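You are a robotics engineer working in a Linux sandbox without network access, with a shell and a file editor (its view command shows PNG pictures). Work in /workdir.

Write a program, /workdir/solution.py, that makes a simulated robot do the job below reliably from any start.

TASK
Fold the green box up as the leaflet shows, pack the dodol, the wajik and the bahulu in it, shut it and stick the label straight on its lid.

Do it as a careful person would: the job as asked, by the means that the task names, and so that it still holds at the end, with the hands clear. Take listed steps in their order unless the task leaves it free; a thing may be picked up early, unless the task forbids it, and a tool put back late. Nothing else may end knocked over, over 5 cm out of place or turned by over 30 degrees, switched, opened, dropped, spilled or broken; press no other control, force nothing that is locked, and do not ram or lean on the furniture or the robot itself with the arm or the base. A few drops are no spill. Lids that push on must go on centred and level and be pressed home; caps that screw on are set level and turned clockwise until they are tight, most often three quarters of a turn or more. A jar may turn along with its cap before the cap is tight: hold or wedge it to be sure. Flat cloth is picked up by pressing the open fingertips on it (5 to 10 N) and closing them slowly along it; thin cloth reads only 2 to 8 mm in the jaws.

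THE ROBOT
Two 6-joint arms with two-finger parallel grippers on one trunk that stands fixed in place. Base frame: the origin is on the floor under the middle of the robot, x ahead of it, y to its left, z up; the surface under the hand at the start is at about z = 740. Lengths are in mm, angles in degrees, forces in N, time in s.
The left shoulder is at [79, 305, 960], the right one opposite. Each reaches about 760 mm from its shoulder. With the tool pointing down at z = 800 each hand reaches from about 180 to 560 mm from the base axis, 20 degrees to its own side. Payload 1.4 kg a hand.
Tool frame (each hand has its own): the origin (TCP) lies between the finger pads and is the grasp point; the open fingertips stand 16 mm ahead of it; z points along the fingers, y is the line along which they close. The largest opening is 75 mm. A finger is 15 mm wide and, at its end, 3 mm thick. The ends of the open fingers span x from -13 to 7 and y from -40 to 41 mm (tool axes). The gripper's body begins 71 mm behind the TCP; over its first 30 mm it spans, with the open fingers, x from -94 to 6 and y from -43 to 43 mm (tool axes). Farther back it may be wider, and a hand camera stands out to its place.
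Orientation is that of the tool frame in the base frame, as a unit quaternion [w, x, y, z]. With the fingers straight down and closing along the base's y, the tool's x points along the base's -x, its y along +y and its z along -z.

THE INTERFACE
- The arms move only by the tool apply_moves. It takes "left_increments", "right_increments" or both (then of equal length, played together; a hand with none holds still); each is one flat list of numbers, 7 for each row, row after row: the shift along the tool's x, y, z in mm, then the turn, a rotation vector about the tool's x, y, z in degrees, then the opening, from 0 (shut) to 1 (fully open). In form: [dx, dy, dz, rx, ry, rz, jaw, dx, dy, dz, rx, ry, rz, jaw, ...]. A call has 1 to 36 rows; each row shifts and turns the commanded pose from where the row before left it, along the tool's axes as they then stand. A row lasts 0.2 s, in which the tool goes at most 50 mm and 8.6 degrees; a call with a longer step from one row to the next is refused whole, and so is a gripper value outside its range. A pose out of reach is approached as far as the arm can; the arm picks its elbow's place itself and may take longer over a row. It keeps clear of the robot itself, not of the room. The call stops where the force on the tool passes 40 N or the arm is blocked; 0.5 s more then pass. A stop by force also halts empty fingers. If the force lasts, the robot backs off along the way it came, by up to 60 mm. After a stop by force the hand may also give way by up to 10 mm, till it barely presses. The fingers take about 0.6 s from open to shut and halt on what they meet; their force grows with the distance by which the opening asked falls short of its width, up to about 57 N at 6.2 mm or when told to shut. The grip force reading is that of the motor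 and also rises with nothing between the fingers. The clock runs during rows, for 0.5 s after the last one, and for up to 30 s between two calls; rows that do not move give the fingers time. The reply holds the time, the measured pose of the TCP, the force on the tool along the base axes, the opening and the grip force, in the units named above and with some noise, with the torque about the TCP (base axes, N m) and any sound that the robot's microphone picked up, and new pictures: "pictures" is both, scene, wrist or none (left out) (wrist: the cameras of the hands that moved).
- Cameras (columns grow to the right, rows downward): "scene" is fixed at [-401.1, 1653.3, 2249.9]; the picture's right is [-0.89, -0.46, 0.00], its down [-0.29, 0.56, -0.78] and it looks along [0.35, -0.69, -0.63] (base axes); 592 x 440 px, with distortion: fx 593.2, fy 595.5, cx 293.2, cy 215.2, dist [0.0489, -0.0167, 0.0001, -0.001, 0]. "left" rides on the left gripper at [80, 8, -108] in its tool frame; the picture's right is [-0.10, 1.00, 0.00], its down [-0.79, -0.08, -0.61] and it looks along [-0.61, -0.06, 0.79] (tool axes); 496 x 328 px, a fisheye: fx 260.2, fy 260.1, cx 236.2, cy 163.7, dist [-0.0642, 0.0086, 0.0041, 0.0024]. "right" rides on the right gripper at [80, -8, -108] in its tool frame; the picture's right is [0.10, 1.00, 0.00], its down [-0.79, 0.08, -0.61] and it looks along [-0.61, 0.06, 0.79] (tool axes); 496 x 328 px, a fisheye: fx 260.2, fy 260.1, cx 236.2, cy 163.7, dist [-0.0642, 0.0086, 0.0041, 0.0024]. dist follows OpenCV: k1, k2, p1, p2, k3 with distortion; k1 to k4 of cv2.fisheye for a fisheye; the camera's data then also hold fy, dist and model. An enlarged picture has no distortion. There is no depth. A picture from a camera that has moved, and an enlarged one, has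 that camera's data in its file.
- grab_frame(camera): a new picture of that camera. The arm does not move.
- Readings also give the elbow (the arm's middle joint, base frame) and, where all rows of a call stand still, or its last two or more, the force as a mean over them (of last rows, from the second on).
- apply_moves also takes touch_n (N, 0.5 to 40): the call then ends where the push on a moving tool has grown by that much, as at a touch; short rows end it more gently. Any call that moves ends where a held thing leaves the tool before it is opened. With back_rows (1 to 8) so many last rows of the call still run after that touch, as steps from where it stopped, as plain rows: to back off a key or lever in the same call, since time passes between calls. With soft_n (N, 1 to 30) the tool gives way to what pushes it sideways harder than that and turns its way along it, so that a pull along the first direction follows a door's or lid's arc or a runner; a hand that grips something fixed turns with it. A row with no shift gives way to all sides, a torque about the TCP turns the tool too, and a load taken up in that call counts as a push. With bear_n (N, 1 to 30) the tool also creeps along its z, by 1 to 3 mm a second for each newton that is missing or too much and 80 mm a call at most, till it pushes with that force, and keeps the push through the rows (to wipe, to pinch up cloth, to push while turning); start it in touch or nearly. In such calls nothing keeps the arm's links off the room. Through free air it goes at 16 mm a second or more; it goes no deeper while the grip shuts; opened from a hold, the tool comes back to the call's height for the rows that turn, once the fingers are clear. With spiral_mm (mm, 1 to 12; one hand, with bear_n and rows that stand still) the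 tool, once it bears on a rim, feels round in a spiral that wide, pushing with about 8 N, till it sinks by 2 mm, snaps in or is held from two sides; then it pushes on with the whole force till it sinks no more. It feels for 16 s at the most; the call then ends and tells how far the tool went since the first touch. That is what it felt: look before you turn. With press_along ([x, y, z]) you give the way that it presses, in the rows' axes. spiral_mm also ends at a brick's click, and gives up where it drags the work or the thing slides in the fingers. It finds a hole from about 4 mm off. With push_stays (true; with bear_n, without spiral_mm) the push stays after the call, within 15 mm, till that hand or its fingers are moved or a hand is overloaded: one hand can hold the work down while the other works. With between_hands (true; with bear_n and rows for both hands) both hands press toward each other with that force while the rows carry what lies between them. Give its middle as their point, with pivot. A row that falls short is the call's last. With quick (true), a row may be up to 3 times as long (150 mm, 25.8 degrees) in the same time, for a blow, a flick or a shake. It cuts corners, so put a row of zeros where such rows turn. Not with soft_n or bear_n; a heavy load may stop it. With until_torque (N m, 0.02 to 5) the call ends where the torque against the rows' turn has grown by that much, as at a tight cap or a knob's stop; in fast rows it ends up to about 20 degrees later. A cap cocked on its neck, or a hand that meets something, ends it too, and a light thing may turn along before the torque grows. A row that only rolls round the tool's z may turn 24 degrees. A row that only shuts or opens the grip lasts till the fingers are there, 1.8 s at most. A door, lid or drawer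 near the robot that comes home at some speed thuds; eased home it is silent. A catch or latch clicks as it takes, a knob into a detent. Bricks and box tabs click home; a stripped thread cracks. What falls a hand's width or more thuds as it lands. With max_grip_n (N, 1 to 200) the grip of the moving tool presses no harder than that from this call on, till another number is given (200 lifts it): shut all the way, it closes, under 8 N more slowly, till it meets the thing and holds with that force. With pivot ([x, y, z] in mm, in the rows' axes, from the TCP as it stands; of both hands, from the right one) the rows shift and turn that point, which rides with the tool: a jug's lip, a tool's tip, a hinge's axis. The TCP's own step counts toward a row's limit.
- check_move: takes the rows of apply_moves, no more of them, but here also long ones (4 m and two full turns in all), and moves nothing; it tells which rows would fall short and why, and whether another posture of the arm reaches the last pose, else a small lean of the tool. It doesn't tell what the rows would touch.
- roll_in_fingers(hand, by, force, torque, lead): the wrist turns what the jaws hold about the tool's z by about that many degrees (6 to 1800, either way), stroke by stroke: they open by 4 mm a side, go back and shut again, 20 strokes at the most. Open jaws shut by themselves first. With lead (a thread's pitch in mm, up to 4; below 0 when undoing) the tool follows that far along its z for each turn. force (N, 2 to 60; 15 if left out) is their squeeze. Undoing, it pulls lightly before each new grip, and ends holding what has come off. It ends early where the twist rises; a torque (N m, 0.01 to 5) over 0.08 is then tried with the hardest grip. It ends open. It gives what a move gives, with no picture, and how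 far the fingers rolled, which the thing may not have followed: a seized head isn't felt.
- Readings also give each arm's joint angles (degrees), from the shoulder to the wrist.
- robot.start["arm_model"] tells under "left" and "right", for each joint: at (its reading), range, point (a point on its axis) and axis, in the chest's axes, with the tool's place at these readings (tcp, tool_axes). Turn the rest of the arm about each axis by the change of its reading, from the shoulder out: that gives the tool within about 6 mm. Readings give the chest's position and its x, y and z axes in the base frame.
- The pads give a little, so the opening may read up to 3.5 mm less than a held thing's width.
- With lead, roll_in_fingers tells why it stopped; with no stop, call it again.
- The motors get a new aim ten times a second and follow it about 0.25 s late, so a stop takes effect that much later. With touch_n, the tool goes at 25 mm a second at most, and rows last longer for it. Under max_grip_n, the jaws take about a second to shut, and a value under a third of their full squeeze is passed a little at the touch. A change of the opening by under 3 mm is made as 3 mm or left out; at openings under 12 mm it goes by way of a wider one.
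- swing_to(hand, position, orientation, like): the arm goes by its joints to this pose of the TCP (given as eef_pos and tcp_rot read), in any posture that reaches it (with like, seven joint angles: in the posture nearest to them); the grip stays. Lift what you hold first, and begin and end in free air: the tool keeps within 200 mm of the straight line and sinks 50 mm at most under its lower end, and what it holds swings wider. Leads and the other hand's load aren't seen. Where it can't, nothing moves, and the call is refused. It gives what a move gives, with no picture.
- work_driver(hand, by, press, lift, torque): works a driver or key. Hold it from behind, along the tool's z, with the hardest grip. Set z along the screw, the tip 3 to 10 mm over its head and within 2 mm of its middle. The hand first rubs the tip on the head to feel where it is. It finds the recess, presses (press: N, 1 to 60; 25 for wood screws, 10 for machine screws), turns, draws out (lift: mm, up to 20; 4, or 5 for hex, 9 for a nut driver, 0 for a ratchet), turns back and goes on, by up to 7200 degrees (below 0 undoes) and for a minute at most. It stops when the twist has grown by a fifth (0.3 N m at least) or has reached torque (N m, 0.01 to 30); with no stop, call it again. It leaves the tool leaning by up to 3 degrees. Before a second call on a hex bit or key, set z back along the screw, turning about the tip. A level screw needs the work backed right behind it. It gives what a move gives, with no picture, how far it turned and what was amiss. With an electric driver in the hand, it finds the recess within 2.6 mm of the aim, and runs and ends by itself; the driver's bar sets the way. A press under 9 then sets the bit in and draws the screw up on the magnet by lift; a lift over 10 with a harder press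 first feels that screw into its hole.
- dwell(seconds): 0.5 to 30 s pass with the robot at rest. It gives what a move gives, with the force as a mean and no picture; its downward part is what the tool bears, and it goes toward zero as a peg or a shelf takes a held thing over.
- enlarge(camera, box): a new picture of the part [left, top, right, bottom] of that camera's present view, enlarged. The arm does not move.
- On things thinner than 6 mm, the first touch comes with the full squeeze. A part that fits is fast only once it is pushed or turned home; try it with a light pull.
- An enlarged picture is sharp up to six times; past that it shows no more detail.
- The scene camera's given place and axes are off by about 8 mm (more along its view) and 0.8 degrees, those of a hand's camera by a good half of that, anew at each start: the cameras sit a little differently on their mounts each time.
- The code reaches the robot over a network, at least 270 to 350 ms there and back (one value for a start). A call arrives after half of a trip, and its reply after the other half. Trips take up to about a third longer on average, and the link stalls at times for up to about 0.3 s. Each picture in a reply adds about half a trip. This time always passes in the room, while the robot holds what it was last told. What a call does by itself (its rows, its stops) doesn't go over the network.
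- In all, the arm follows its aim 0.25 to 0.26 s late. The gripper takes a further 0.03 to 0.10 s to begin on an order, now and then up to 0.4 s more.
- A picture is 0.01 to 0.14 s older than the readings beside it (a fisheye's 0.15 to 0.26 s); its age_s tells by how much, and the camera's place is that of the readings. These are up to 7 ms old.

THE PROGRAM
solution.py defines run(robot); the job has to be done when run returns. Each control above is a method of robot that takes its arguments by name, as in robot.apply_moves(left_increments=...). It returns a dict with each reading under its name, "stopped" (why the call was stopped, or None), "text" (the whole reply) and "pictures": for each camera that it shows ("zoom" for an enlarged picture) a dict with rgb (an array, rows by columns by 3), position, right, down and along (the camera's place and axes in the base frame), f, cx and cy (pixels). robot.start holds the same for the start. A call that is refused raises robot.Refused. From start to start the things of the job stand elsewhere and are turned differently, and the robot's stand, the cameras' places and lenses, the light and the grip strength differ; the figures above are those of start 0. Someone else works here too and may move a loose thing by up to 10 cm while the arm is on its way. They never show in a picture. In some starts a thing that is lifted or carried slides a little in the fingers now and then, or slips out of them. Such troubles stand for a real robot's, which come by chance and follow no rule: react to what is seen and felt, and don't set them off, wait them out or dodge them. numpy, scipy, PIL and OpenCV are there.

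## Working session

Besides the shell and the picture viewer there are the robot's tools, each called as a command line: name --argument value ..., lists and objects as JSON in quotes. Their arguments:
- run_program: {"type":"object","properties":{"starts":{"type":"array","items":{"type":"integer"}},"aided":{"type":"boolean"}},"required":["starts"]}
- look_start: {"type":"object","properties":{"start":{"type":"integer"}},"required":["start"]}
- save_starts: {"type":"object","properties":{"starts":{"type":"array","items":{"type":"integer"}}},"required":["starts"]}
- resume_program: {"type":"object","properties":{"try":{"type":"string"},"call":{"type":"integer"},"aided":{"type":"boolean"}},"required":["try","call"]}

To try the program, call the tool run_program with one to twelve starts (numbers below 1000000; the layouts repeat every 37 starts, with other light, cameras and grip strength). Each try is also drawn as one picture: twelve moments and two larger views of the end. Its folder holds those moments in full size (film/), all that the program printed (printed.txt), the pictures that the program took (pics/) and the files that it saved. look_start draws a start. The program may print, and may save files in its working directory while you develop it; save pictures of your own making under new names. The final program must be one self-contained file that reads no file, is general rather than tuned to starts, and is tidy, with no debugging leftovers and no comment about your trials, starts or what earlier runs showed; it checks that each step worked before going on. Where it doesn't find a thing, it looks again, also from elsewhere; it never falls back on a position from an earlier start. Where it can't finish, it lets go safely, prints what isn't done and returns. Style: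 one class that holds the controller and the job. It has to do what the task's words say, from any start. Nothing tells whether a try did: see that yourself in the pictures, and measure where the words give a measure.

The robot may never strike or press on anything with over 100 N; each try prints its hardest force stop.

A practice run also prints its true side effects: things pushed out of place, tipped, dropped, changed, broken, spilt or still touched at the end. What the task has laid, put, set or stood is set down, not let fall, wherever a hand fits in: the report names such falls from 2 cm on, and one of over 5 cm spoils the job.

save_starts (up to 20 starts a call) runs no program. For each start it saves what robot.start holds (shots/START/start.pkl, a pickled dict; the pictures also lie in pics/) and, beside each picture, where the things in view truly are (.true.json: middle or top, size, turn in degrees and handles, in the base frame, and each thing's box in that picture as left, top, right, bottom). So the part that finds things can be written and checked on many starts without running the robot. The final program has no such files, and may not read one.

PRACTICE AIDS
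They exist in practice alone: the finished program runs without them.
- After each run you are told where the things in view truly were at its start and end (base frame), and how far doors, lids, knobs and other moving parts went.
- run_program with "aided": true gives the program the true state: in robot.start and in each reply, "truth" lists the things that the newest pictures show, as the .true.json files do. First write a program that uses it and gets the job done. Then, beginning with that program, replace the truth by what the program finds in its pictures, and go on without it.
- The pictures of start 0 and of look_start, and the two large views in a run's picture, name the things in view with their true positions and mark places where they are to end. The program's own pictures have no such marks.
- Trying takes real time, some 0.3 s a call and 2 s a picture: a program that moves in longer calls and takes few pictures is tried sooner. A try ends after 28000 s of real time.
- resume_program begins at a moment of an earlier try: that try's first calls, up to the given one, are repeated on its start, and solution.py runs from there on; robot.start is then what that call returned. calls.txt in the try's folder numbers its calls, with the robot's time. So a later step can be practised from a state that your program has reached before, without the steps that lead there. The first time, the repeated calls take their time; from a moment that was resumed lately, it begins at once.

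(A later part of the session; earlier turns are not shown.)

```bash
cd /workdir; cat src/30_plan.py; cat ex/x7.py; cat ex/dev.py ex/res.py; cat ex/x2.py
```

```text
    # ---------------------------------------------------------------- choosing how to do a step

    def step(self, title, run, costs, touch=(), held=False, **phases):
        """A step in the box frame. Its waypoints hold one pose for each of its variants."""
        last = dict(force=np.zeros(3), at=np.zeros(3), angles={})
        for way in sum(phases.values(), []):
            way.update({k: v for k, v in last.items() if way.get(k) is None})
            last = {k: way[k] for k in ("goal", "jaw", "force", "at", "angles")}
        ways = sum(phases.values(), [])
        ways = ways[:1] + [b for a, b in zip(ways, ways[1:]) if b["goal"] is not a["goal"] or b["jaw"] != a["jaw"]]
        s = SimpleNamespace(title=title, run=run, phases=phases, touch=touch, held=held, holders=None, variety=2 + 4 * held,
                            after={}, disturbs=(), mishaps=(), needs=(), spots=None, hold=HOLD, held_from=0,
                            goals=np.stack([way["goal"] for way in ways], 1),
                            slabs=[self.slabs(way["angles"]) for way in ways],
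                            jaws=np.tile([float(way["jaw"]) for way in ways], (len(costs), 1)),
                            forces=np.array([way["force"] for way in ways], float),
                            at=np.stack([np.broadcast_to(way["at"], (len(costs), 3)) for way in ways], 1))
        s.gaps = {h: np.min([self.gap(self.hand_balls(h, s.goals[:, k], s.jaws[:, k]), slabs, touch)
                             for k, slabs in enumerate(s.slabs)], 0) for h in HANDS}
        s.costs = {h: costs - np.minimum(s.gaps[h], 8) for h in HANDS}
        return s

    def holders(self, step):
        """The ways in which fingertips, shut or spread, can press the box to the table while a step is done."""
        if step.holders is None:
            spots = step.spots or [(x, y, 2 * HALF_CARD) for x in (-152, -120, -80, -45, -15, 15, 45, 80, 120, 152) for y in (-36, -16, 0, 16, 36)]
            grips = [(0, tilt, jaw) for tilt in (0, 14, -14, 27, -27) for jaw in (45, 70)] + [(0, 0, 0)]
            grips += [(tilt * sin(way), tilt * cos(way), 0) for tilt in (14, 27, 39) for way in range(0, 360, 45)]
            spot, roll, grip = choices(range(len(spots)), range(0, 360, 30), range(len(grips)))
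            places, tilts, jaws = np.array(spots)[spot], np.array(grips)[grip] * (1, 1, 0), np.array(grips)[grip, 2]
            at = np.c_[-6.3 * np.sign(tilts[:, 1].round()), 2.7 * np.sign(tilts[:, 0].round()), 0 * jaws]
            goals, on_top = placed(spin(Z, roll) @ spin(Y, 180) @ spin(tilts, -1.0), places, at), places[:, 2] > WALL
            span = abs(goals[:, :2, 1]) * jaws[:, None] / 2
            left, right = (86 if any(h + " outer" in slabs for slabs in step.slabs) else 155 for h in HANDS)
            good = ((places[:, :2] - span > (-left, -47)) & (places[:, :2] + span < (right, 47))).all(1)
            gaps = np.where(jaws == 0 if step.spots else good, 99.0, 0)
            slabs = {(name, slab[0].round().tobytes()): slab for s in step.slabs[::2] for name, slab in s.items()}
            for key in list(slabs)[::-1]:
                k = np.flatnonzero(gaps > 2)
                balls = self.hand_balls("left", shift(Z * 12 * on_top[k, None]) @ goals[k], jaws[k])
                gaps[k] = np.minimum(gaps[k], self.gap(balls, {key: slabs[key]}))
            good = gaps > 2
            costs = norm(tilts) / 5 * (1 + 2 * on_top) + 4 * on_top + abs(places[:, 1]) / 14 - np.minimum(gaps, 8)
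            step.holders = SimpleNamespace(
                variety=8, touch=(), goals=np.stack([shift(0, 0, 40) @ goals, goals], 1)[good],
                slabs=[step.slabs[0], slabs], jaws=np.c_[jaws, jaws][good], forces=np.array([0 * Z, -step.hold * Z]),
                at=np.stack([at, at], 1)[good], gaps=dict.fromkeys(HANDS, gaps[good]), costs=dict.fromkeys(HANDS, costs[good]))
        return step.holders

    def variants(self, step, h, place, margin, count, bias=None):
        """Some of the variants of a step that a hand can do with the box at a place, the best first."""
        index = np.flatnonzero(step.gaps[h] > 0)
        for keys in ([0], [len(step.forces) // 2, -1], slice(None)):
            if not len(index):
                return []
            q, spare = self.motor_angles(h, place @ step.goals[index][:, keys])
            good = (spare.min(1) > 2 + margin / 2) & (abs(np.diff(q, axis=1)).max((1, 2), initial=0) < 200)
            index, q, spare = index[good], q[good], spare[good].min(1)
        costs = step.costs[h][index] - np.minimum(spare, 10)
        ranks = costs + self.random.uniform(0, step.variety, len(costs))
        if bias is not None:
            ranks += bias[index]
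        order, found = np.argsort(ranks), []
        for part in np.split(order, range(count, len(order), count))[:4]:
            if len(found) >= count / 2 or not len(part):
                break
            push = self.torques(self.arms[h], q[part], step.forces @ place[:3, :3].T, step.at[index[part]])
            body = self.body(h, q[part], step.jaws[index[part]], push)
            room = self.room(body, step.touch).min(1)
            arm = carry(inv(place), body[:, :, 1, len(self.hand):])
            for k, slabs in enumerate(step.slabs):
                for frame, low, high in slabs.values():
                    room = np.minimum(room, box_distance(carry(inv(frame), arm[:, k]), low, high).min(1) - 42)
            found += [SimpleNamespace(step=step, hand=h, index=index[v], body=body[i], holder=None,
                                      cost=costs[v] - min(room[i], 15)) for i, v in enumerate(part) if room[i] > margin]
        return sorted(found, key=lambda job: job.cost)

    def arrange(self, step, place, margin=0):
        """The best way to do a step with the box at a place, or None. One of the steps that it needs must be possible too."""
        jobs = []
        for h in HANDS:
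            found = self.variants(step, h, place, margin, 12)[:12]
            if found and step.held:
                spots = self.holders(step).goals[:, 1]
                twists = np.array([abs(np.cross(step.goals[job.index, :, :3, 3] - spots[:, None, :3, 3], drag(step.forces))[..., 2]).max(1)
                                   for job in found])
                twists = np.maximum(twists - 3 * step.holders.jaws[:, 0] + 3 * abs(spots[:, 1, 3]) * (spots[:, 2, 3] < 20), 0)
                twists = twists / 25 + 199 * (twists > TWIST)
                middle = np.mean([job.body[:, 1, len(self.fingers):len(self.hand)] for job in found], (0, 1, 2))
                away = np.minimum(norm(carry(place @ spots, (-30, 0, -130)) - middle), 260)
                holders = [holder for bias in (twists.min(0) - away / 8, -away / 4)
                           for holder in self.variants(step.holders, OTHER[h], place, margin, 24, bias)[:24]]
                if not holders:
                    continue
                bodies = np.array([holder.body[1] for holder in holders])[:, None]
                for job, twist in zip(found, twists):
                    gaps = self.apart(job.body[step.held_from::3], bodies).min(1)
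                    costs = (np.array([holder.cost + twist[holder.index] for holder in holders])
                             - np.minimum(gaps, 15) + 199 * (gaps < margin))
                    job.holder, job.cost = holders[costs.argmin()], job.cost + costs.min()
                found = [job for job in found if job.cost < 110 and self.apart(job.body[step.held_from:, None], job.holder.body[:2]).min() > margin]
            jobs += found
        if jobs and step.needs and not any(self.arrange(later, place, margin + 3) for later in step.needs):
            return None
        return min(jobs, key=lambda job: job.cost, default=None)

    def prospects(self, step, places):
        """For many places of the box, the reach that the arms have to spare for a step at best."""
        best = np.full(len(places), -99.0)
        for h in HANDS:
            index = self.random.permutation(np.flatnonzero(step.gaps[h] > 0))[:30]
            k, v = choices(range(len(places)), index)
            spare, count = np.full(len(k), 99.0), len(step.forces)
            for key in (count * 2 // 3, 0, count // 2, count - 1):
                if len(k):
                    goals = places[k] @ step.goals[v, key]
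                    trunk = box_distance(carry(goals, self.hand[-8:, :3]), *PLATE).min(-1) - 45
                    spare = np.min([spare, self.motor_angles(h, goals)[1], trunk], 0)
                    k, v, spare = k[spare > 4], v[spare > 4], spare[spare > 4]
            np.maximum.at(best, k, spare)
        return np.minimum(best, np.max([self.prospects(later, places) for later in step.needs], 0)) if step.needs else best

    # ---------------------------------------------------------------- doing a step

    def approach(self, job):
        job.place, job.slip, job.holding = self.box, np.eye(4), False
        self.reach(job.hand, self.box @ job.step.goals[job.index, 0], job.step.jaws[job.index, 0], job.body)

    def begin(self, job):
        """Brings a hand to its step, with a last look at the box from where it is done."""
        h, planned, angles = job.hand, self.box, dict(self.angles)
        self.approach(job)
        view = self.shoot(h)
        fit = self.look(h, view=view)
        job.place = self.eye(view) @ inv(fit.eye) if fit else self.box
        if (norm(carry(job.place, self.edges.points) - carry(planned, self.edges.points)).max() > 25
                or any(abs(self.angles[name] - angles[name]) > 10 for name in job.step.after)):
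            raise Snag("the box is not as it was")
        self.touched = True

    def hold(self, job):
        """Presses the box to the table with the other hand, which may pinch a panel for that."""
        holder = job.holder
        holder.above, goal = self.box @ holder.step.goals[holder.index, :2]
        self.travel(holder.hand, holder.above, holder.step.jaws[holder.index, 0])
        ways = ([goal, to(rows=2), to(jaw=0, rows=4)] if holder.step.touch else
                [shift(0, 0, 7) @ goal, to(goal, force=-3 * Z, at=holder.step.at[holder.index, 1], rows=2)])
        self.move({holder.hand: ways + [to(force=-job.step.hold * Z, rows=2)]}, 15, max_grip_n=200)
        job.holding = True

    def play(self, job, phase, **options):
        """Does one phase of a step. The holder pushes back, and a pinching hand keeps the box from turning about it."""
        ways = [dict(way, goal=job.place @ way["goal"][job.index] @ job.slip, force=job.place[:3, :3] @ way["force"],
                     at=np.broadcast_to(way["at"], (len(way["goal"]), 3))[job.index]) for way in job.step.phases[phase]]
        plans = {job.hand: ways}
        if job.holding:
            spot = self.arms[job.holder.hand].goal[:3, 3]
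            for way in ways if "pinch" in job.step.phases else ():
                way["twist"] = 0.75 * np.cross(spot - way["goal"][:3, 3], way["force"])[2]
            plans[job.holder.hand] = [to(force=-job.step.hold * Z - drag(row[1][:3]) / 2)
                                      for row in self.expand(job.hand, ways, 14)]
        self.move(plans, 14, **options)

    def bend(self, job):
        """Plays the phases that bend creases, holding where told, and lets go."""
        for phase, seconds in job.step.holds.items():
            self.play(job, phase)
            if seconds:
                self.settle(job.hand, within=2.5)
                self.wait(seconds)
        self.play(job, "leave")
        self.end(job)

    def end(self, job):
        if job.holding:
            holder = job.holder
            self.move({holder.hand: [to(force=0 * Z, rows=2), to(jaw=holder.step.jaws[holder.index, 0], rows=2), holder.above]}, 20)

    def recover(self, snag):
        """Lets go after a step that went wrong and draws both hands back."""
        print("trying again:", snag)
        for h in HANDS:
            with suppress(Snag):
                if not self.arms[h].load:
                    self.move({h: to(force=0 * Z, jaw=max(self.width(h), 30), rows=3)}, max_grip_n=200)
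                    self.resync(h)
        for h in sorted(HANDS, key=lambda h: -self.arms[h].goal[2, 3]):
            a, other = self.arms[h], self.stance(OTHER[h])
            if a.load or (self.gap(self.stance(h)[1], self.box_slabs()) > 25 and a.goal[2, 3] > TABLE + 50):
                continue
            aside = unit((a.goal - self.arms[OTHER[h]].goal)[:3, 3] * (1, 1, 0))
            ways = np.array([a.goal @ shift(0, 0, -50), shift(0, 0, 45) @ a.goal @ shift(0, 0, -30), shift(0, 0, 60) @ a.goal,
                             shift(aside * 25 + Z * 55) @ a.goal])
            q, spare = self.motor_angles(h, ways)
            body = self.body(h, q, a.jaw)
            spare = np.min([spare, self.apart(body, other), self.room(body), 0 * spare], 0)
            with suppress(Snag):
                self.move({h: ways[spare.argmax()]}, 12)
        self.touched = True

    # ---------------------------------------------------------------- moving the box

    def box_room(self, places):
        """What the box has to spare from each thing about it and from the table's edge, at these places."""
        poses = np.array(list(self.folded().values()))[self.edges.panel]
        points = (poses[:, :3, :3] @ self.edges.points[..., None])[..., 0] + poses[:, :3, 3]
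        points = points[np.unique((points / 24).round(), axis=0, return_index=True)[1]]
        points = points[norm(np.maximum(abs(points[:, :2] - (0, 40)) - (70, 60), 0)) > 0].astype(np.float32)
        gaps = [box_distance(carry((inv(frame) @ places).astype(np.float32), points), *np.float32([low, high])).min(-1) - 12
                for frame, low, high in (*self.obstacles.values(), (np.eye(4), *PLATE))]
        floor = carry(places, np.c_[self.panels["floor"].outline, np.zeros(4)])
        weight = carry(places, points.mean(0))[..., 0]
        return np.stack([*gaps, floor[..., 0].min(-1) - self.table_edge - 5, weight - self.table_edge - 80], -1)

    def slide_map(self):
        """A grid of places for the box, how far it has to slide to each, and each one's predecessor on the way."""
        middle = np.array([0, 50 * cos(min(self.angles["back"], 90)), 0])
        x, y, yaw = *carry(self.box, middle)[:2], heading(self.box)
        axes = (x + 20 * np.arange(-((x - 200) // 20), 1 + max(540 - x, 0) // 20),
                y + 20 * np.arange(-(max(y + 180, 0) // 20), 1 + max(180 - y, 0) // 20), yaw + 8.0 * np.arange(-16, 17))
        grid = np.stack(choices(*axes), -1)
        places, start = planar(*grid.T) @ shift(-middle), norm(grid - (x, y, yaw)).argmin()
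        room = np.vstack([self.box_room(part) for part in np.array_split(places, 12)])
        free = np.flatnonzero((room >= np.minimum(room[start] - 2, 0)).all(1))
        room = room[free].min(1)
        i, j = cKDTree(grid[free] / (20, 20, 8)).query_pairs(1.8, output_type="ndarray").T
        lengths = norm((grid[free[i]] - grid[free[j]]) * (1, 1, 2)) * (1 + np.clip(12 - room[i], 0, 30) / 12)
< truncated lines 229-256 >
...en(some):
            return None
        spare = np.array([self.prospects(step, places[some]) for step in steps])
        aims = np.array([next(iter(step.after), step.title) for step in steps])
        worth = sum(np.where(spare[aims == aim].max(0) > 4, 120 + 4 * np.minimum(spare[aims == aim].max(0), 20), 0) for aim in set(aims))
        jobs, tries = [], 0
        for k in np.argsort(far[some] - worth):
            hopeful = [step for step, margin in zip(steps, spare[:, k]) if margin > 4]
            tries += len(hopeful)
            if any(self.arrange(step, places[some[k]], 5) for step in hopeful):
                path = [some[k]]
                while before[path[0]] >= 0:
                    path.insert(0, before[path[0]])
                job = self.slide_job(grips, places[path])
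                if job and len(job.way) == len(path):
                    return job
                jobs += [(len(path) - 1.3 * len(job.way), job)] if job else []
            if len(jobs) > 5 or tries > 150:
                break
        return min(jobs, key=lambda pair: pair[0])[1] if jobs else None

    def slide(self, job):
        self.begin(job)
        self.pinch(job)
        grip = job.step.phases["pinch"][-1]["goal"][job.index] @ job.slip
        self.move({job.hand: [to(place @ grip, force=-1.5 * Z) for place in job.way[1:]] + [to(rows=2)]}, 16)
        job.place = job.way[-1]
        self.box_places.append(np.r_[job.place[:2, 3], heading(job.place)])
        self.adjust()
        self.play(job, "leave")
SNAP = 'nothing'
def clicks(s): return vars(s.robot).get('clicks', 0)
class Done(Exception): pass
def brief(s, tag, h):
    a = s.arms[h]; B = s.job.place; M = inv(B) @ s.where(h); t = s.robot.truth['green box']
    lag = (a.told @ shift(0, 0, -TIP))[:3, 3] - np.array(s.reply[h + '_eef_pos'])
    say(f"[{s.robot.n}] {tag} tip{M[:3, 3]} z{M[:3, 2] * 100} lag {norm(lag):.0f} F{s.reply[h + '_wrist_force'] @ B[:3, :3]} w{s.width(h)} g{s.reply[h + '_gripper_force']:.0f} B{t['centre'][0]:.0f},{t['centre'][1]:.0f},{t['yaw']:.0f}",
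        *[f'{short(n)}={s.now(n):.1f}' for n in ('front', 'back', 'left outer', 'left top', 'left inner')])
    if clicks(s): raise Done
def track(s):
    now = true_pose_of(s, 'green box'); s.job.place = now @ inv(s.then) @ s.place0
def go(s, h, ways, tag, **o):
    try: s.move({h: ways}, 14, **o)
    except Snag as e: say('SNAG', str(e)[:120]); brief(s, tag, h); return False
    brief(s, tag, h); return True
def pal(s, up, jaw, force, low=52, y=-26, share=.28, out=0, **more):
    B = s.job.place
    goal = placed(aimed(-Z * cos(low) + Y * sin(low), -Y), -X * 95 + y * Y + Z * (WALL + 5 + up), PALM)
    return to(B @ goal, jaw=jaw, at=PALM, force=B[:3, :3] @ ((share * Y - Z) * force - X * out), **more)
def rolled(s, job):
    s.begin(job); s.job = job; s.place0, s.then = job.place, true_pose_of(s, 'green box'); s.hold(job); h = job.hand
    s.robot.grab_frame(camera='scene'); track(s)
    Packer.play(s, job, 'over', max_grip_n=200); brief(s, 'over', h)
    job.step.phases['down'] = job.step.phases['down'][:-1]
    Packer.play(s, job, 'down'); brief(s, 'down', h); track(s)
    return h
def _roll(s, job):
    global LONGEST_LAG
    h = rolled(s, job)
    LONGEST_LAG = 138
    go(s, h, [pal(s, 16, 24, 0, 40, -18, rows=3), pal(s, 10, 24, 0, rows=3)], 'lean'); track(s)
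    go(s, h, [pal(s, 8, 0, 0, rows=6)], 'shut', max_grip_n=200); track(s)
    for _ in range(3):
        if s.width(h) > 9: go(s, h, [pal(s, 6, s.width(h) + 6, 0, rows=3), pal(s, 6, 0, 0, rows=6)], 'shut'); track(s)
    go(s, h, [pal(s, 6, 13, 0, rows=4)], 'loose'); track(s)
    go(s, h, [pal(s, 0, 13, 2, share=0, rows=2), pal(s, 0, 13, 8, share=0, rows=3)], 'touch'); track(s)
    go(s, h, [pal(s, 0, 13, 27, share=.42, rows=6)], 'press'); say('   push', s.arms[h].push)
    for k in range(3): s.wait(4); brief(s, ' held', h)
    for w in (9.5, 13, 9.5, 14, 10.5, 14, 9):
        go(s, h, [to(jaw=w, rows=6)], f'w{w}'); s.wait(4); brief(s, ' held', h)
    for out in (-4, 4, -4, 0):
        go(s, h, [pal(s, 0, 9.5, 27, share=.42, out=out, rows=3)], f'out{out}'); s.wait(2); brief(s, ' held', h)
    s.robot.grab_frame(camera='left'); s.robot.grab_frame(camera='right'); s.wait(.5); brief(s, ' seen', h)
def _try(s, job):
    try: _roll(s, job)
    except Done: say('CLICKED')
    h = job.hand; s.robot.clicks = 0; s.wait(2); brief(s, 'after', h)
    go(s, h, [pal(s, 4, 30, 0, rows=5), pal(s, 90, 30, 0)], 'leave', max_grip_n=200); s.end(job); s.robot.grab_frame(camera='scene'); s.wait(3); brief(s, 'end', h)
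Dev.roll = _try
def run(robot):
    p = resumed(robot, '/workdir/runs/028_start13/ck19_call234.pkl')
    try:
        for _ in range(3):
            job = p.arrange(p.roll_step('left'), p.box)
            if job: break
        p.roll(job)
    except Exception: say(traceback.format_exc())

import os, pickle, re, time, traceback
np.set_printoptions(precision=1, suppress=True, linewidth=220)
START = int(re.findall(r'start(\d+)', os.getcwd() + 'start0')[0])
OUT = open('out.txt', 'w', buffering=1)
def short(k): return ''.join(w[0] for w in k.split()) if ' ' in k else k
def say(*a): __import__('builtins').print(*a, file=OUT)
class Spy:
    def __init__(s, robot):
        s.r, s.start, s.n, s.truth, s.Refused = robot, robot.start, 0, {}, robot.Refused
        s.note(robot.start)
    def note(s, r):
        s.fresh = {t['name']: t for t in r.get('truth', [])}; s.truth.update(s.fresh); vars(s).setdefault('lately', set()).update(s.fresh)
        for k, v in r.items():
            if ('sound' in k or 'heard' in k or 'micro' in k): say('   SOUND', k, v)
            if 'out of reach' in k: say('   STOPPED', k, v)
        for l in r.get('text', '').split('\n'):
            if re.search('click|thud|sound|hear|microph|crack', l): say('   TEXT', l[:200]); s.clicks = vars(s).get('clicks', 0) + ('click' in l)
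        if r.get('stopped'): say('   STOPPED', r['stopped'])
        return r
    def __getattr__(s, k):
        f = getattr(s.r, k)
        def g(**kw): s.n += 1; return s.note(f(**kw))
        return g
class Dev(Packer):
    def __init__(s, robot):
        s.views = []; super().__init__(Spy(robot))
    def now(s, n): return s.robot.truth.get('green box ' + {'front': 'front wall', 'back': 'back wall', 'tuck': 'tuck flap'}.get(n, n.replace('inner', 'inner wall').replace('outer', 'outer wall').replace('top', 'wall top').replace('wing', 'lid wing')), {}).get('now', 0.0)
    def cheat(s):
        for n in list(s.panels)[1:]: s.angles[n] = s.now(n)
    def state(s, tag, *hs):
        o = f"[{s.robot.n}] {tag} t={s.reply['t']}"
        B = s.box
        for h in hs:
            M = s.where(h); o += f" | {h[0]} tip{carry(inv(B), M[:3, 3])} err{(M[:3, 3] - s.arms[h].goal[:3, 3]) @ B[:3, :3]} F{s.reply[h + '_wrist_force'] @ B[:3, :3]} w{s.width(h)} g{s.reply.get(h + '_gripper_force', 0):.0f}"
        tr = s.robot.fresh.values()
        say(o, *[f"B{t['centre'][0]:.0f},{t['centre'][1]:.0f},{t['centre'][2]:.0f},{t['yaw']:.0f},{t['tilt']}" for t in tr if t['name'] == 'green box'],
            *[''.join(w[0] for w in t['name'].split()[2:]) + '=%.1f' % t['now'] for t in sorted(tr, key=lambda t: t['name']) if 'now' in t and abs(t['now']) > .5])
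    def look(s, h, view=None, guesses=({},)):
        view = view or s.shoot(h); t = time.time(); n = len(s.box_places)
        a0, u0, b0 = dict(s.angles), dict(s.unsure), s.box_places[-1:]; f = super().look(h, view, guesses)
        s.views.append(dict(h=h, n=s.robot.n, reply={k: v for k, v in s.reply.items() if k not in ('pictures', 'text')}, camera=view.camera, q=view.q, truth=dict(s.robot.truth), angles=a0, unsure=u0, guesses=guesses, learnt={k: s.arms[k].learnt for k in HANDS}, box=b0, balls=view.balls, fit=f and dict(eye=f.eye, normal=f.normal, pull=f.pull), place=len(s.box_places) - 1))
        say(f"  look {h} [{s.robot.n}]", 'NONE' if f is None else f"hits {f.hits} {f.share:.2f} misfit {s.looks[-1].misfit:.0f} place {s.box_places[-1]} {'NEW' * (len(s.box_places) > n)} " + ' '.join(f'{short(k)}={v:.0f}({s.now(k):.0f})~{f.doubt[k]:.1f}' for k, v in f.angles.items() if abs(v - s.now(k)) > 3 or k in guesses[0]), f'{time.time() - t:.1f}s')
        return f
    def dump(s):
        pickle.dump(dict(views=s.views, start={k: v for k, v in s.robot.start.items()}, learnt={h: s.arms[h].learnt for h in HANDS}), open('log.pkl', 'wb'))
def run(robot):
    p = Dev(robot)
    try: experiment(p)
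    except Exception: say(traceback.format_exc())
    p.dump()
def _begin(s, job):
    g = job.step.goals[job.index, 0]
    say(f"=== {job.step.title} by {job.hand} t={s.reply['t']} cost {job.cost:.0f} along {g[:3, 2] * 10} box {s.box_places[-1]}", 'to %s' % np.r_[job.way[-1, :2, 3], heading(job.way[-1])] if hasattr(job, 'way') else ''); Packer.begin(s, job)
def _play(s, job, phase, scale=1.0, **o):
    Packer.play(s, job, phase, scale, **o); s.state(f'{phase} x{scale:.2f}', job.hand, *([job.holder.hand] if job.holder else []))
Dev.begin, Dev.play = _begin, _play
def _recover(s, e): say('SNAG', e); Packer.recover(s, e)
Dev.recover = _recover
def print(*a): pass
def resumed(robot, path):
    state, start, truth, n = pickle.load(open(path, 'rb'))
    p = Dev.__new__(Dev); p.__dict__.update(state); p.robot = Spy(robot); p.robot.start, p.robot.n = start, n; p.robot.truth = {**truth, **p.robot.truth}
    return p
import glob
def _begin(s, job):
    c = vars(s).setdefault('count', {}); key = job.step.title
    if key.split()[0] in ('roll', 'raise', 'shut', 'lift', 'bend', 'push'): c[key] = c.get(key, 0) + (1 if key[:4] in 'roll shut' else .4)
    g = job.step.goals[job.index, 0]
    say(f"=== {job.step.title} by {job.hand} t={s.reply['t']} cost {job.cost:.0f} along {g[:3, 2] * 10} box {s.box_places[-1]}", 'to %s' % np.r_[job.way[-1, :2, 3], heading(job.way[-1])] if hasattr(job, 'way') else ''); Packer.begin(s, job)
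def _play(s, job, phase, **o):
    Packer.play(s, job, phase, **o); s.state(phase, job.hand, *([job.holder.hand] if job.holding else []))
    if re.search(SNAP, job.step.title + ':' + phase): zoom(s, s.where(job.hand)[:3, 3], job.step.title + ':' + phase)
def zoom(s, point, tag='', half=46):
    if SIM(s): return
    c = s.robot.start['pictures']['scene']; u, v = np.clip(project(c, carry(inv(camera_pose(c)), point)), 50, (540, 390))
    r = s.robot.enlarge(camera='scene', box=[int(u - half), int(v - half * .75), int(u + half), int(v + half * .75)])
    im = cv2.resize(r['pictures']['zoom']['rgb'][..., ::-1], (400, 300), interpolation=cv2.INTER_AREA); cv2.putText(im, f'{s.robot.n} {tag}', (4, 14), 0, .45, (0, 255, 255), 1); cv2.imwrite(f'z{s.robot.n:04d}.png', im)
Dev.begin, Dev.play = _begin, _play
SNAP = '^(roll|raise|bend|peel|lay|shut).*:(over|down|squeeze|leave|on|off|tuck|home)'
def _recover(s, e): say('SNAG', e); Packer.recover(s, e)
Dev.recover = _recover
def print(*a): pass
def SIM(p): return 'err' in vars(p.robot.r)
def _fit_mount(p, view):
    if not SIM(p): return Packer.fit_mount(p, view)
    h = view.hand; a = p.arms[h]
    a.mean[12:18] = a.learnt[12:18] = p.robot.r.err[h][12:18] + p.random.normal(0, 1, 6) * np.repeat((.08, .5), 3); a.weight[12:18, 12:18] = np.diag(np.repeat((.1, .6), 3) ** -2.)
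Dev.fit_mount = _fit_mount
def true_pose_of(p, name, z=TABLE):
    t = p.robot.truth[name]; return vars(p).get('offset', np.eye(4)) @ planar(*t['centre'][:2], t['yaw'], z)
def report_things(p):
    for name, (far, place) in [*p.things.items(), *((k, (0, p.box @ v)) for k, v in p.packed.items())]:
        key = {'feeder': 'label feeder'}.get(name, name)
        if key in p.robot.truth:
            d = inv(true_pose_of(p, key)) @ place; say(f'   thing {name} far {far:.0f} at {place[:2, 3]} {heading(place):.0f} off {d[:2, 3]} {wrap(2 * heading(d)) / 2:.1f}')
def start_up(p):
    p.get_bearings(); t = p.robot.truth['green box']; p.offset = p.box @ inv(planar(*t['centre'][:2], t['yaw']))
    say('edge', p.table_edge, 'offset', p.offset[:2, 3], heading(p.offset), 't', p.reply['t']); report_things(p)
def checkpoint(p, k):
    if SIM(p):
        v, p.views = p.views, []; log = p.robot.r.__dict__.pop('log', None)
        pickle.dump((p.__dict__ | dict(robot=None), p.robot.r, p.robot.n), open(f'ck{k}.pkl', 'wb')); p.views = v; p.robot.r.log = log
    else: pickle.dump((p.__dict__ | dict(robot=None, views=[]), p.robot.start, p.robot.truth, p.robot.n), open(f'ck{k}_call{p.robot.n}.pkl', 'wb')); p.dump()
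def true_place(s):
    M = true_pose_of(s, 'green box'); return np.r_[M[:2, 3], heading(M)]
def TN(n): return 'green box ' + {'front': 'front wall', 'back': 'back wall', 'tuck': 'tuck flap'}.get(n, n.replace('inner', 'inner wall').replace('outer', 'outer wall').replace('top', 'wall top').replace('wing', 'lid wing'))
def _inspect(s, h, after, *more):
    s.robot.lately = set(); ok = Packer.inspect(s, h, after, *more); off = wrap(s.box_places[-1] - true_place(s))
    fresh = [n for n in list(s.panels)[1:] if TN(n) in s.robot.lately]
    bad = {n: (round(s.angles[n]), round(s.now(n))) for n in fresh if 'top' not in n and abs(s.flap_angle(n) - s.now(n) - (s.now(n.replace('inner', 'top')) if 'inner' in n else 0)) > 9 + 5 * ('wing' in n or 'ear' in n)}
    if norm(off * (1, 1, 3)) > 12 and 'green box' in s.robot.lately: bad['place'] = off
    if bad or not ok: say('   INSPECT', ok, bad)
    if bad and CHEAT:
        s.angles.update({n: s.now(n) for n in fresh}); s.unsure = dict.fromkeys(s.unsure, 2.)
        if 'place' in bad: s.box_places.append(true_place(s)); s.adjust(); s.touched = True; s.look(h)
    return ok
CHEAT = True
def _anchor(s, h):
    a = s.read_pose(h); t = s.reply['t']; Packer.anchor(s, h); say('   ANCHOR', h, s.arms[h].adrift, six(inv(a) @ s.read_pose(h)), s.reply['t'] - t)
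Dev.anchor = _anchor
Dev.inspect = _inspect
def _persist(s, lack, one_try, tries):
    def f():
        s.k = vars(s).get('k', 0) + 1; checkpoint(s, s.k); say(f'steps {s.k} {lack}')
        if s.reply['t'] > LIMIT or s.k > STEPS or max([0, *vars(s).get('count', {}).values()]) > REPEAT: raise Over
        try: return one_try()
        except (Snag, Over): raise
        except Exception: say(traceback.format_exc()); s.errors = vars(s).get('errors', 0) + 1; raise Snag('error') if s.errors < 3 else Over
    Packer.persist(s, lack, f, tries)
Dev.persist = _persist
def stages(p):
    p.persist('fold', p.fold_tray, 75); say('TRAY DONE')
    for name in SWEETS: p.persist(name, lambda: p.pack(name), 12); report_things(p)
    p.persist('shut', p.shut_lid, 20); p.persist('label', p.stick_label, 5); say('ALL DONE')
def experiment(p, first=0):
    if not first: start_up(p); checkpoint(p, 0)
    try: stages(p)
    except (Over, Snag) as e: say('END', repr(e))
    p.state('end')
LIMIT, STEPS, REPEAT = 1700, 99, 1.9
def split(s, job, phase, **o):
    ways = job.step.phases[phase]
    for k, w in enumerate(ways): job.step.phases[f'{phase}{k}'] = [w]; s.play(job, f'{phase}{k}', **o)
```

```bash
cd /workdir; cat > ex/x7.py <<'EOF'
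SNAP = 'nothing'
def clicks(s): return vars(s.robot).get('clicks', 0)
class Done(Exception): pass
def brief(s, tag, h):
    a = s.arms[h]; B = s.job.place; M = inv(B) @ s.where(h); t = s.robot.truth['green box']
    lag = (a.told @ shift(0, 0, -TIP))[:3, 3] - np.array(s.reply[h + '_eef_pos'])
    say(f"[{s.robot.n}] {tag} tip{M[:3, 3]} z{M[:3, 2] * 100} lag {norm(lag):.0f} F{s.reply[h + '_wrist_force'] @ B[:3, :3]} w{s.width(h)} g{s.reply[h + '_gripper_force']:.0f} B{t['centre'][0]:.0f},{t['centre'][1]:.0f},{t['yaw']:.0f}",
        *[f'{short(n)}={s.now(n):.1f}' for n in ('front', 'back', 'left outer', 'left top', 'left inner')])
    if clicks(s): raise Done
def track(s):
    now = true_pose_of(s, 'green box'); s.job.place = now @ inv(s.then) @ s.place0
def go(s, h, ways, tag, **o):
    try: s.move({h: ways}, 14, **o)
    except Snag as e: say('SNAG', str(e)[:120]); brief(s, tag, h); return False
    brief(s, tag, h); return True
def pal(s, up, jaw, force, y=-30, share=.4, out=0, **more):
    B = s.job.place
    goal = placed(s.turn, -X * 95 + y * Y + Z * (WALL + 5 + up), PALM)
    return to(B @ goal, jaw=jaw, at=PALM, force=B[:3, :3] @ (share * Y * max(force - 4, 0) - Z * force - X * out), **more)
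def rolled(s, job):
    s.turn = job.step.phases['press'][0]['goal'][job.index][:3, :3]; say('variant', job.hand, job.index, s.turn[:, 2])
    s.begin(job); s.job = job; s.place0, s.then = job.place, true_pose_of(s, 'green box'); s.hold(job); h = job.hand
    s.robot.grab_frame(camera='scene'); s.robot.grab_frame(camera='scene'); track(s)
    for phase in ('over', 'down', 'squeeze'):
        Packer.play(s, job, phase, max_grip_n=200); brief(s, phase, h)
    track(s)
    return h
def _roll(s, job):
    global LONGEST_LAG
    h = rolled(s, job)
    LONGEST_LAG = 138
    for _ in range(3):
        if s.width(h) > 9: go(s, h, [pal(s, 6, s.width(h) + 6, 0, rows=3), pal(s, 6, 0, 0, rows=6)], 'shut'); track(s)
    go(s, h, [pal(s, 6, 13, 0, rows=4)], 'loose'); track(s)
    go(s, h, [pal(s, 0, 13, 4, rows=2), pal(s, 0, 13, 8, rows=3)], 'touch'); track(s)
    go(s, h, [pal(s, 0, 13, 27, rows=6)], 'press'); say('   push', s.arms[h].push)
    for k in range(3): s.wait(4); brief(s, ' held', h)
    for w in (9.5, 13, 9.5, 14, 10.5, 14, 9):
        go(s, h, [to(jaw=w, rows=6)], f'w{w}'); s.wait(4); brief(s, ' held', h)
    for out in (-4, 4, -4, 0):
        go(s, h, [pal(s, 0, 9.5, 27, out=out, rows=3)], f'out{out}'); s.wait(2); brief(s, ' held', h)
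    s.robot.grab_frame(camera='left'); s.robot.grab_frame(camera='right'); s.wait(.5); brief(s, ' seen', h)
def _try(s, job):
    try: _roll(s, job)
    except Done: say('CLICKED')
    h = job.hand; s.robot.clicks = 0; s.wait(2); brief(s, 'after', h)
    go(s, h, [pal(s, 4, 30, 0, rows=5), pal(s, 90, 30, 0)], 'leave', max_grip_n=200); s.end(job); s.robot.grab_frame(camera='scene'); s.wait(3); brief(s, 'end', h)
Dev.roll = _try
def run(robot):
    p = resumed(robot, '/workdir/runs/028_start13/ck19_call234.pkl')
    try:
        for _ in range(3):
            job = p.arrange(p.roll_step('left'), p.box)
            if job: break
        p.roll(job)
    except Exception: say(traceback.format_exc())
EOF
./mk.sh x7; timeout 500 python3 smoke.py runs/028_start13/ck19_call234.pkl 400 | tail -40; cat smoke.py | head -40
```

```text
1  44.2 -88.9] lag 16 F[-0.3 -0.7 -0.7] w9.0 g0 B464,-62,-103 front=76.9 back=78.4 lo=49.7 lt=0.5 li=53.7
[276] leave tip[-97.9  33.5  99.7] z[ -0.6  68.1 -73.2] lag 16 F[-0.3 -0.7 -0.7] w30.0 g0 B464,-62,-103 front=76.9 back=78.4 lo=49.7 lt=0.5 li=53.7
[279] end tip[-97.9  33.5  99.7] z[ -0.6  68.1 -73.2] lag 16 F[-0.3 -0.7 -0.7] w30.0 g0 B464,-62,-103 front=76.9 back=78.4 lo=49.7 lt=0.5 li=53.7

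"""smoke.py ckfile : runs solution.py against an ideal fake robot (exceptions only)"""
import sys, os, pickle, numpy as np
from scipy.spatial.transform import Rotation as R
state, start, truth, n = pickle.load(open(sys.argv[1], 'rb')); N = sys.argv[1].split('start')[1].split('/')[0]
os.makedirs(f'/workdir/sim/out/smoke_start{N}', exist_ok=True); os.chdir(f'/workdir/sim/out/smoke_start{N}')
class Fake:
    Refused = RuntimeError
    def __init__(s): s.r = dict(state['reply']); s.r['pictures'] = {**start['pictures'], 'zoom': start['pictures']['scene']}; s.start = s.r; s.r['stopped'] = None
    def apply_moves(s, **k):
        s.r = dict(s.r)
        for h in ('left', 'right'):
            rows = np.reshape(k.get(h + '_increments', []), (-1, 7)); w, x, y, z = s.r[h + '_tcp_rot']; q = R.from_quat([x, y, z, w]); p = np.array(s.r[h + '_eef_pos'])
            for row in rows:
                assert 0 <= row[6] <= 1; p = p + q.apply(row[:3]); q = q * R.from_rotvec(row[3:6], degrees=True); s.r[h + '_grip_width'] = max(2, row[6] * 75)
            s.r[h + '_eef_pos'] = p; s.r[h + '_tcp_rot'] = q.as_quat()[[3, 0, 1, 2]]
        s.r['t'] += 1; return s.r
    def __getattr__(s, k): return lambda **kw: s.r
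G = {}; exec(open('/workdir/solution.py').read(), G); G['run'](Fake()); print(open('out.txt').read()[-int(sys.argv[2]) if len(sys.argv) > 2 else -1500:])
```

resume_program --try "028_start13" --call 234 --aided true

```text
start 13: the program ran to its end; ended at 919 s after 50 calls; force stops 1, the hardest at 40 N; side effects: none; picture: runs/034_start13/film.png
truly, at the start (base frame, mm): green box middle [419.0, 20.0, 741.0], turned 156.0 degrees; dodol middle [578.0, 381.0, 749.0], turned 107.0 degrees; green box inside top [417.0, 17.0, 743.0], turned 156.0 degrees; wajik middle [562.0, 247.0, 749.0], turned 161.0 degrees; bahulu middle [400.0, 222.0, 749.0], turned 97.0 degrees; label middle [435.0, -444.0, 815.0], turned -57.0 degrees; green box lid middle [351.0, -135.0, 741.0], turned to -0.0 degrees (shut 90.0, open 0.0); green box right lid wing middle [250.0, -91.0, 741.0], turned to 0.0 degrees (shut 90.0, open 0.0); green box back wall middle [384.0, -58.0, 741.0], turned to -0.0 degrees (shut 90.0, open 0.0); green box tuck flap middle [319.0, -209.0, 741.0], turned to -0.0 degrees (shut 90.0, open 0.0); green box right back ear middle [276.0, -9.0, 741.0], turned to 0.0 degrees (shut 90.0, open 0.0); green box right front ear middle [344.0, 145.0, 741.0], turned to -0.0 degrees (shut 90.0, open 0.0); green box left lid wing middle [452.0, -179.0, 741.0], turned to 0.0 degrees (shut 90.0, open 0.0); green box front wall middle [453.0, 98.0, 741.0], turned to 0.0 degrees (shut 90.0, open 0.0); green box left back ear middle [494.0, -104.0, 741.0], turned to 0.0 degrees (shut 90.0, open 0.0); green box right outer wall middle [300.0, 72.0, 741.0], turned to -0.0 degrees (shut 90.0, open 0.0)
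truly, at the end (base frame, mm): green box middle [466.0, -73.0, 741.0], turned -106.0 degrees; green box inside top [469.0, -74.0, 743.0], turned -106.0 degrees; wajik middle [562.0, 247.0, 749.0], turned 161.0 degrees; bahulu middle [400.0, 222.0, 749.0], turned 97.0 degrees; label middle [435.0, -444.0, 815.0], turned -57.0 degrees; green box right back ear middle [473.0, -183.0, 774.0], turned to 67.6 degrees (shut 90.0, open 0.0); green box left inner wall middle [495.0, 31.0, 806.0], turned to 73.2 degrees (shut 90.0, open 0.0); green box left lid wing middle [563.0, 14.0, 856.0], turned to 0.6 degrees (shut 90.0, open 0.0); green box right front ear middle [404.0, -161.0, 775.0], turned to 75.2 degrees (shut 90.0, open 0.0); green box right outer wall middle [431.0, -198.0, 742.0], turned to 0.4 degrees (shut 90.0, open 0.0); green box left wall top middle [503.0, 59.0, 794.0], turned to 39.2 degrees (shut 90.0, open 0.0); green box right wall top middle [421.0, -232.0, 742.0], turned to 0.9 degrees (shut 90.0, open 0.0); green box left outer wall middle [497.0, 41.0, 766.0], turned to 51.5 degrees (shut 90.0, open 0.0); green box right inner wall middle [413.0, -262.0, 756.0], turned to 25.7 degrees (shut 90.0, open 0.0); green box right lid wing middle [504.0, -198.0, 856.0], turned to 1.2 degrees (shut 90.0, open 0.0); green box left front ear middle [459.0, 32.0, 775.0], turned to 80.2 degrees (shut 90.0, open 0.0)
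truly, parts that move: green box lid turns from 90 (shut) to 0 (open) degrees: -0 at the start, -0 to -0 on the way, -0 at the end; green box right lid wing turns from 90 (shut) to 0 (open) degrees: 0 at the start, 0 to 1.2 on the way, 1.2 at the end; green box back wall turns from 90 (shut) to 0 (open) degrees: -0 at the start, -0 to -0 on the way, -0 at the end; green box tuck flap turns from 90 (shut) to 0 (open) degrees: -0 at the start, -0 to -0 on the way, -0 at the end; green box right back ear turns from 90 (shut) to 0 (open) degrees: 0 at the start, 0 to 67.9 on the way, 67.6 at the end; green box right front ear turns from 90 (shut) to 0 (open) degrees: -0 at the start, -0 to 75.6 on the way, 75.2 at the end; green box left lid wing turns from 90 (shut) to 0 (open) degrees: 0 at the start, 0 to 0.6 on the way, 0.6 at the end; green box front wall turns from 90 (shut) to 0 (open) degrees: 0 at the start, 0 to 0 on the way, 0 at the end
```

```bash
cd /workdir; cat runs/034_start13/out.txt | cut -c1-230
```

```text
variant left 0 [ 0.   0.7 -0.7]
=== roll left by left t=778.2 cost -71 along [ 3.   6.9 -6.5] box [ 464.7  -57.1 -102.2] 
  look left [236] hits 150 0.91 misfit 2 place [ 464.8  -57.3 -102.1]  lbe=75(95)~1.0 0.1s
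[241] over tip[-96.4  35.2  49.9] z[ 28.6  68.3 -67.2] lag 12 F[-0.8 -1.2  2.6] w66.2 g0 B464,-62,-103 front=76.9 back=78.4 lo=81.9 lt=8.9 li=106.3
[242] down tip[-74.2  40.3  47.5] z[  2.   69.8 -71.6] lag 67 F[-5.1 -8.7 14.7] w43.5 g14 B467,-63,-104 front=76.9 back=78.4 lo=94.5 lt=3.9 li=115.8
[243] squeeze tip[-92.8  44.2  46. ] z[ -0.   72.7 -68.6] lag 37 F[-3.4 -4.9 11.1] w17.4 g39 B468,-63,-105 front=76.9 back=78.4 lo=90.4 lt=32.6 li=124.5
[244] shut tip[-94.4  42.4  40.1] z[ -0.2  72.1 -69.3] lag 26 F[-2.7 -5.3  8.3] w15.5 g44 B472,-63,-106 front=76.9 back=78.4 lo=90.4 lt=39.8 li=124.0
[245] shut tip[-94.9  41.2  38.5] z[ -0.7  71.7 -69.8] lag 25 F[-3.7 -5.8  7.3] w13.6 g42 B474,-63,-106 front=76.9 back=78.4 lo=90.4 lt=44.2 li=124.0
[246] shut tip[-95.3  41.7  38.6] z[ -0.8  71.5 -69.9] lag 25 F[-2.6 -4.4  6.7] w11.6 g39 B475,-63,-106 front=76.9 back=78.4 lo=90.4 lt=47.9 li=124.1
[247] loose tip[-94.   41.3  37.8] z[ -0.2  71.6 -69.8] lag 25 F[-2.7 -5.9  5.2] w14.1 g17 B475,-63,-107 front=76.9 back=78.4 lo=90.4 lt=44.7 li=123.4
[248] touch tip[-95.3  43.5  32.6] z[ -1.1  72.  -69.4] lag 65 F[-1.5 -6.9 12.7] w13.4 g9 B475,-63,-107 front=76.9 back=78.4 lo=90.4 lt=49.2 li=122.2
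   STOPPED stopped in row 3 (left hand): the held thing left the tool; the commanded pose is now the measured one
   STOPPED stopped in row 2 (left hand): the held thing left the tool; the commanded pose is now the measured one
[251] press tip[-93.6  45.6  18.2] z[  0.6  72.5 -68.9] lag 135 F[ 0.8 -4.2 23.5] w12.5 g5 B477,-65,-107 front=76.9 back=78.4 lo=90.4 lt=53.4 li=121.3
   push [-1.3 11.4  4.6  1.   0.1 -0. ]
[252]  held tip[-94.   45.6  18. ] z[  0.6  72.5 -68.9] lag 135 F[ 2.2 -4.2 23.5] w11.9 g2 B477,-65,-107 front=76.9 back=78.4 lo=90.3 lt=55.7 li=120.0
[253]  held tip[-94.2  45.7  17.9] z[  0.5  72.5 -68.8] lag 135 F[ 2.4 -4.2 23.2] w11.8 g1 B477,-65,-107 front=76.9 back=78.4 lo=90.2 lt=57.8 li=118.4
[254]  held tip[-94.2  45.8  17.8] z[  0.5  72.5 -68.8] lag 135 F[ 2.6 -4.1 22.6] w11.8 g0 B478,-65,-107 front=76.9 back=78.4 lo=90.1 lt=59.9 li=116.6
[255] w9.5 tip[-94.2  45.5  17.4] z[  1.   72.5 -68.8] lag 134 F[ 3.9 -2.6 21.5] w11.8 g2 B478,-65,-107 front=76.9 back=78.4 lo=90.0 lt=63.5 li=113.0
[256]  held tip[-95.4  45.8  17. ] z[  0.5  72.5 -68.9] lag 134 F[-0.2 -7.6 23.7] w9.1 g10 B478,-65,-107 front=76.9 back=78.4 lo=89.9 lt=70.0 li=110.0
[257] w13 tip[-94.6  46.2  16.8] z[  0.8  72.5 -68.8] lag 134 F[ 1.4 -5.9 24.7] w11.5 g8 B478,-65,-107 front=76.9 back=78.4 lo=89.9 lt=69.5 li=107.4
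[258]  held tip[-94.8  46.3  16.8] z[  0.8  72.5 -68.8] lag 134 F[ 0.9 -4.5 24.1] w11.2 g7 B478,-65,-107 front=76.9 back=78.4 lo=89.8 lt=69.6 li=107.7
   STOPPED stopped in row 2 (left hand): the force on the tool passed its limit at 40 N (the readings are from after the stop); the commanded pose is now the measured one
SNAG the arm stopped: stopped in row 2 (left hand): the force on the tool passed its limit at 40 N (the readings are from aft
[259] w9.5 tip[-96.2  50.   21.7] z[  0.5  73.7 -67.6] lag 4 F[ 0.8  0.8 -0.3] w8.5 g51 B482,-67,-107 front=76.9 back=78.4 lo=90.0 lt=68.2 li=111.8
[260]  held tip[-95.9  49.1  20.7] z[  0.6  73.6 -67.7] lag 3 F[ 0.1  0.6 -0.8] w8.4 g51 B481,-67,-107 front=76.9 back=78.4 lo=90.0 lt=68.3 li=111.7
[261] w14 tip[-95.8  48.8  20.7] z[  0.5  73.4 -68. ] lag 1 F[-0.1  0.1  0.4] w12.5 g1 B481,-66,-106 front=76.9 back=78.4 lo=89.9 lt=62.3 li=113.8
[262]  held tip[-95.8  48.8  20.6] z[  0.5  73.4 -68. ] lag 1 F[ 0.6 -0.7  1. ] w12.5 g1 B481,-66,-106 front=76.9 back=78.4 lo=89.9 lt=62.3 li=113.8
[263] w10.5 tip[-93.9  48.5  20.3] z[  0.9  73.2 -68.1] lag 3 F[-0.1 -1.7  1.1] w12.7 g3 B481,-67,-106 front=76.9 back=78.4 lo=90.0 lt=61.0 li=115.2
[264]  held tip[-94.8  48.8  20.9] z[  0.8  73.4 -68. ] lag 2 F[-0.5 -0.3  0.7] w10.8 g1 B481,-68,-106 front=76.9 back=78.4 lo=90.2 lt=61.3 li=116.5
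[265] w14 tip[-94.9  48.9  21. ] z[  0.8  73.4 -68. ] lag 2 F[ 0.1  0.4 -0.1] w13.9 g1 B481,-66,-106 front=76.9 back=78.4 lo=89.9 lt=60.0 li=114.4
[266]  held tip[-94.9  48.9  21. ] z[  0.8  73.4 -68. ] lag 2 F[ 0.1 -0.1 -0. ] w13.9 g0 B481,-66,-106 front=76.9 back=78.4 lo=89.9 lt=60.0 li=114.4
[267] w9 tip[-95.8  49.   21. ] z[  0.1  73.4 -67.9] lag 1 F[ 0.5 -0.1  0.7] w12.9 g0 B481,-64,-106 front=76.9 back=78.4 lo=90.0 lt=60.7 li=115.0
[268]  held tip[-97.6  49.   20.5] z[ -0.   73.4 -67.9] lag 2 F[-0.6  0.2  0.8] w8.3 g53 B481,-65,-106 front=76.9 back=78.4 lo=90.3 lt=62.5 li=117.3
[269] out-4 tip[-94.4  46.2  17.4] z[  0.6  73.  -68.3] lag 125 F[-0.1  5.2 19.1] w8.3 g53 B481,-65,-106 front=76.9 back=78.4 lo=90.3 lt=62.5 li=117.3
[270]  held tip[-94.7  45.3  16.9] z[  0.4  72.9 -68.4] lag 124 F[-2.   3.9 20.8] w8.3 g52 B481,-65,-106 front=76.9 back=78.4 lo=90.3 lt=62.6 li=117.2
   STOPPED stopped in row 3 (left hand): the arm was blocked (hand on something outside); the commanded pose is now the measured one
SNAG the arm stopped: stopped in row 3 (left hand): the arm was blocked (hand on something outside); the commanded pose is no
[271] out4 tip[-99.2  49.8  21. ] z[ -0.3  74.  -67.3] lag 5 F[-1.1 -1.1  4.8] w8.3 g53 B481,-65,-106 front=76.9 back=78.4 lo=90.3 lt=62.7 li=117.1
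[272]  held tip[-99.1  49.8  21.1] z[ -0.3  74.  -67.3] lag 5 F[-0.1 -0.3  2.2] w8.3 g53 B482,-65,-106 front=76.9 back=78.4 lo=90.3 lt=62.7 li=117.1
[273] out-4 tip[-94.9  45.8  17.7] z[  0.5  73.3 -68. ] lag 125 F[-1.7  4.1 19.4] w8.3 g52 B481,-65,-106 front=76.9 back=78.4 lo=90.3 lt=62.7 li=117.1
[274]  held tip[-94.8  45.4  17.5] z[  0.4  73.1 -68.2] lag 125 F[-1.2  3.8 21. ] w8.3 g53 B481,-65,-106 front=76.9 back=78.4 lo=90.3 lt=62.7 li=117.1
   STOPPED stopped in row 3 (left hand): the arm was blocked (hand on something outside); the commanded pose is now the measured one
SNAG the arm stopped: stopped in row 3 (left hand): the arm was blocked (hand on something outside); the commanded pose is no
[275] out0 tip[-98.2  49.8  21.4] z[ -0.3  74.4 -66.8] lag 4 F[-0.2 -0.3  2.2] w8.3 g52 B482,-65,-106 front=76.9 back=78.4 lo=90.3 lt=62.8 li=117.0
[276]  held tip[-97.9  49.8  21.5] z[ -0.   74.3 -66.9] lag 4 F[-0.1  0.5  3. ] w8.3 g53 B482,-65,-106 front=76.9 back=78.4 lo=90.2 lt=62.8 li=117.0
[279]  seen tip[-97.9  49.8  21.5] z[ -0.   74.3 -66.9] lag 4 F[ 0.3 -1.   2.2] w8.3 g53 B482,-65,-106 front=76.9 back=78.4 lo=90.2 lt=62.8 li=117.0
[280] after tip[-98.   49.7  21.5] z[ -0.   74.3 -66.9] lag 4 F[0.3 0.8 1.2] w8.3 g52 B482,-65,-106 front=76.9 back=78.4 lo=90.2 lt=62.8 li=117.0
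[281] leave tip[-93.3  26.9  94.1] z[  0.7  66.4 -74.7] lag 23 F[-1.5 -0.4 -1.1] w30.4 g0 B469,-53,-102 front=76.9 back=78.4 lo=83.9 lt=43.5 li=84.0
[284] end tip[-92.7  27.4  95. ] z[  0.8  66.6 -74.6] lag 22 F[ 0.1 -0.4 -1.5] w30.2 g0 B466,-73,-106 front=76.9 back=78.4 lo=51.5 lt=39.2 li=73.2
```

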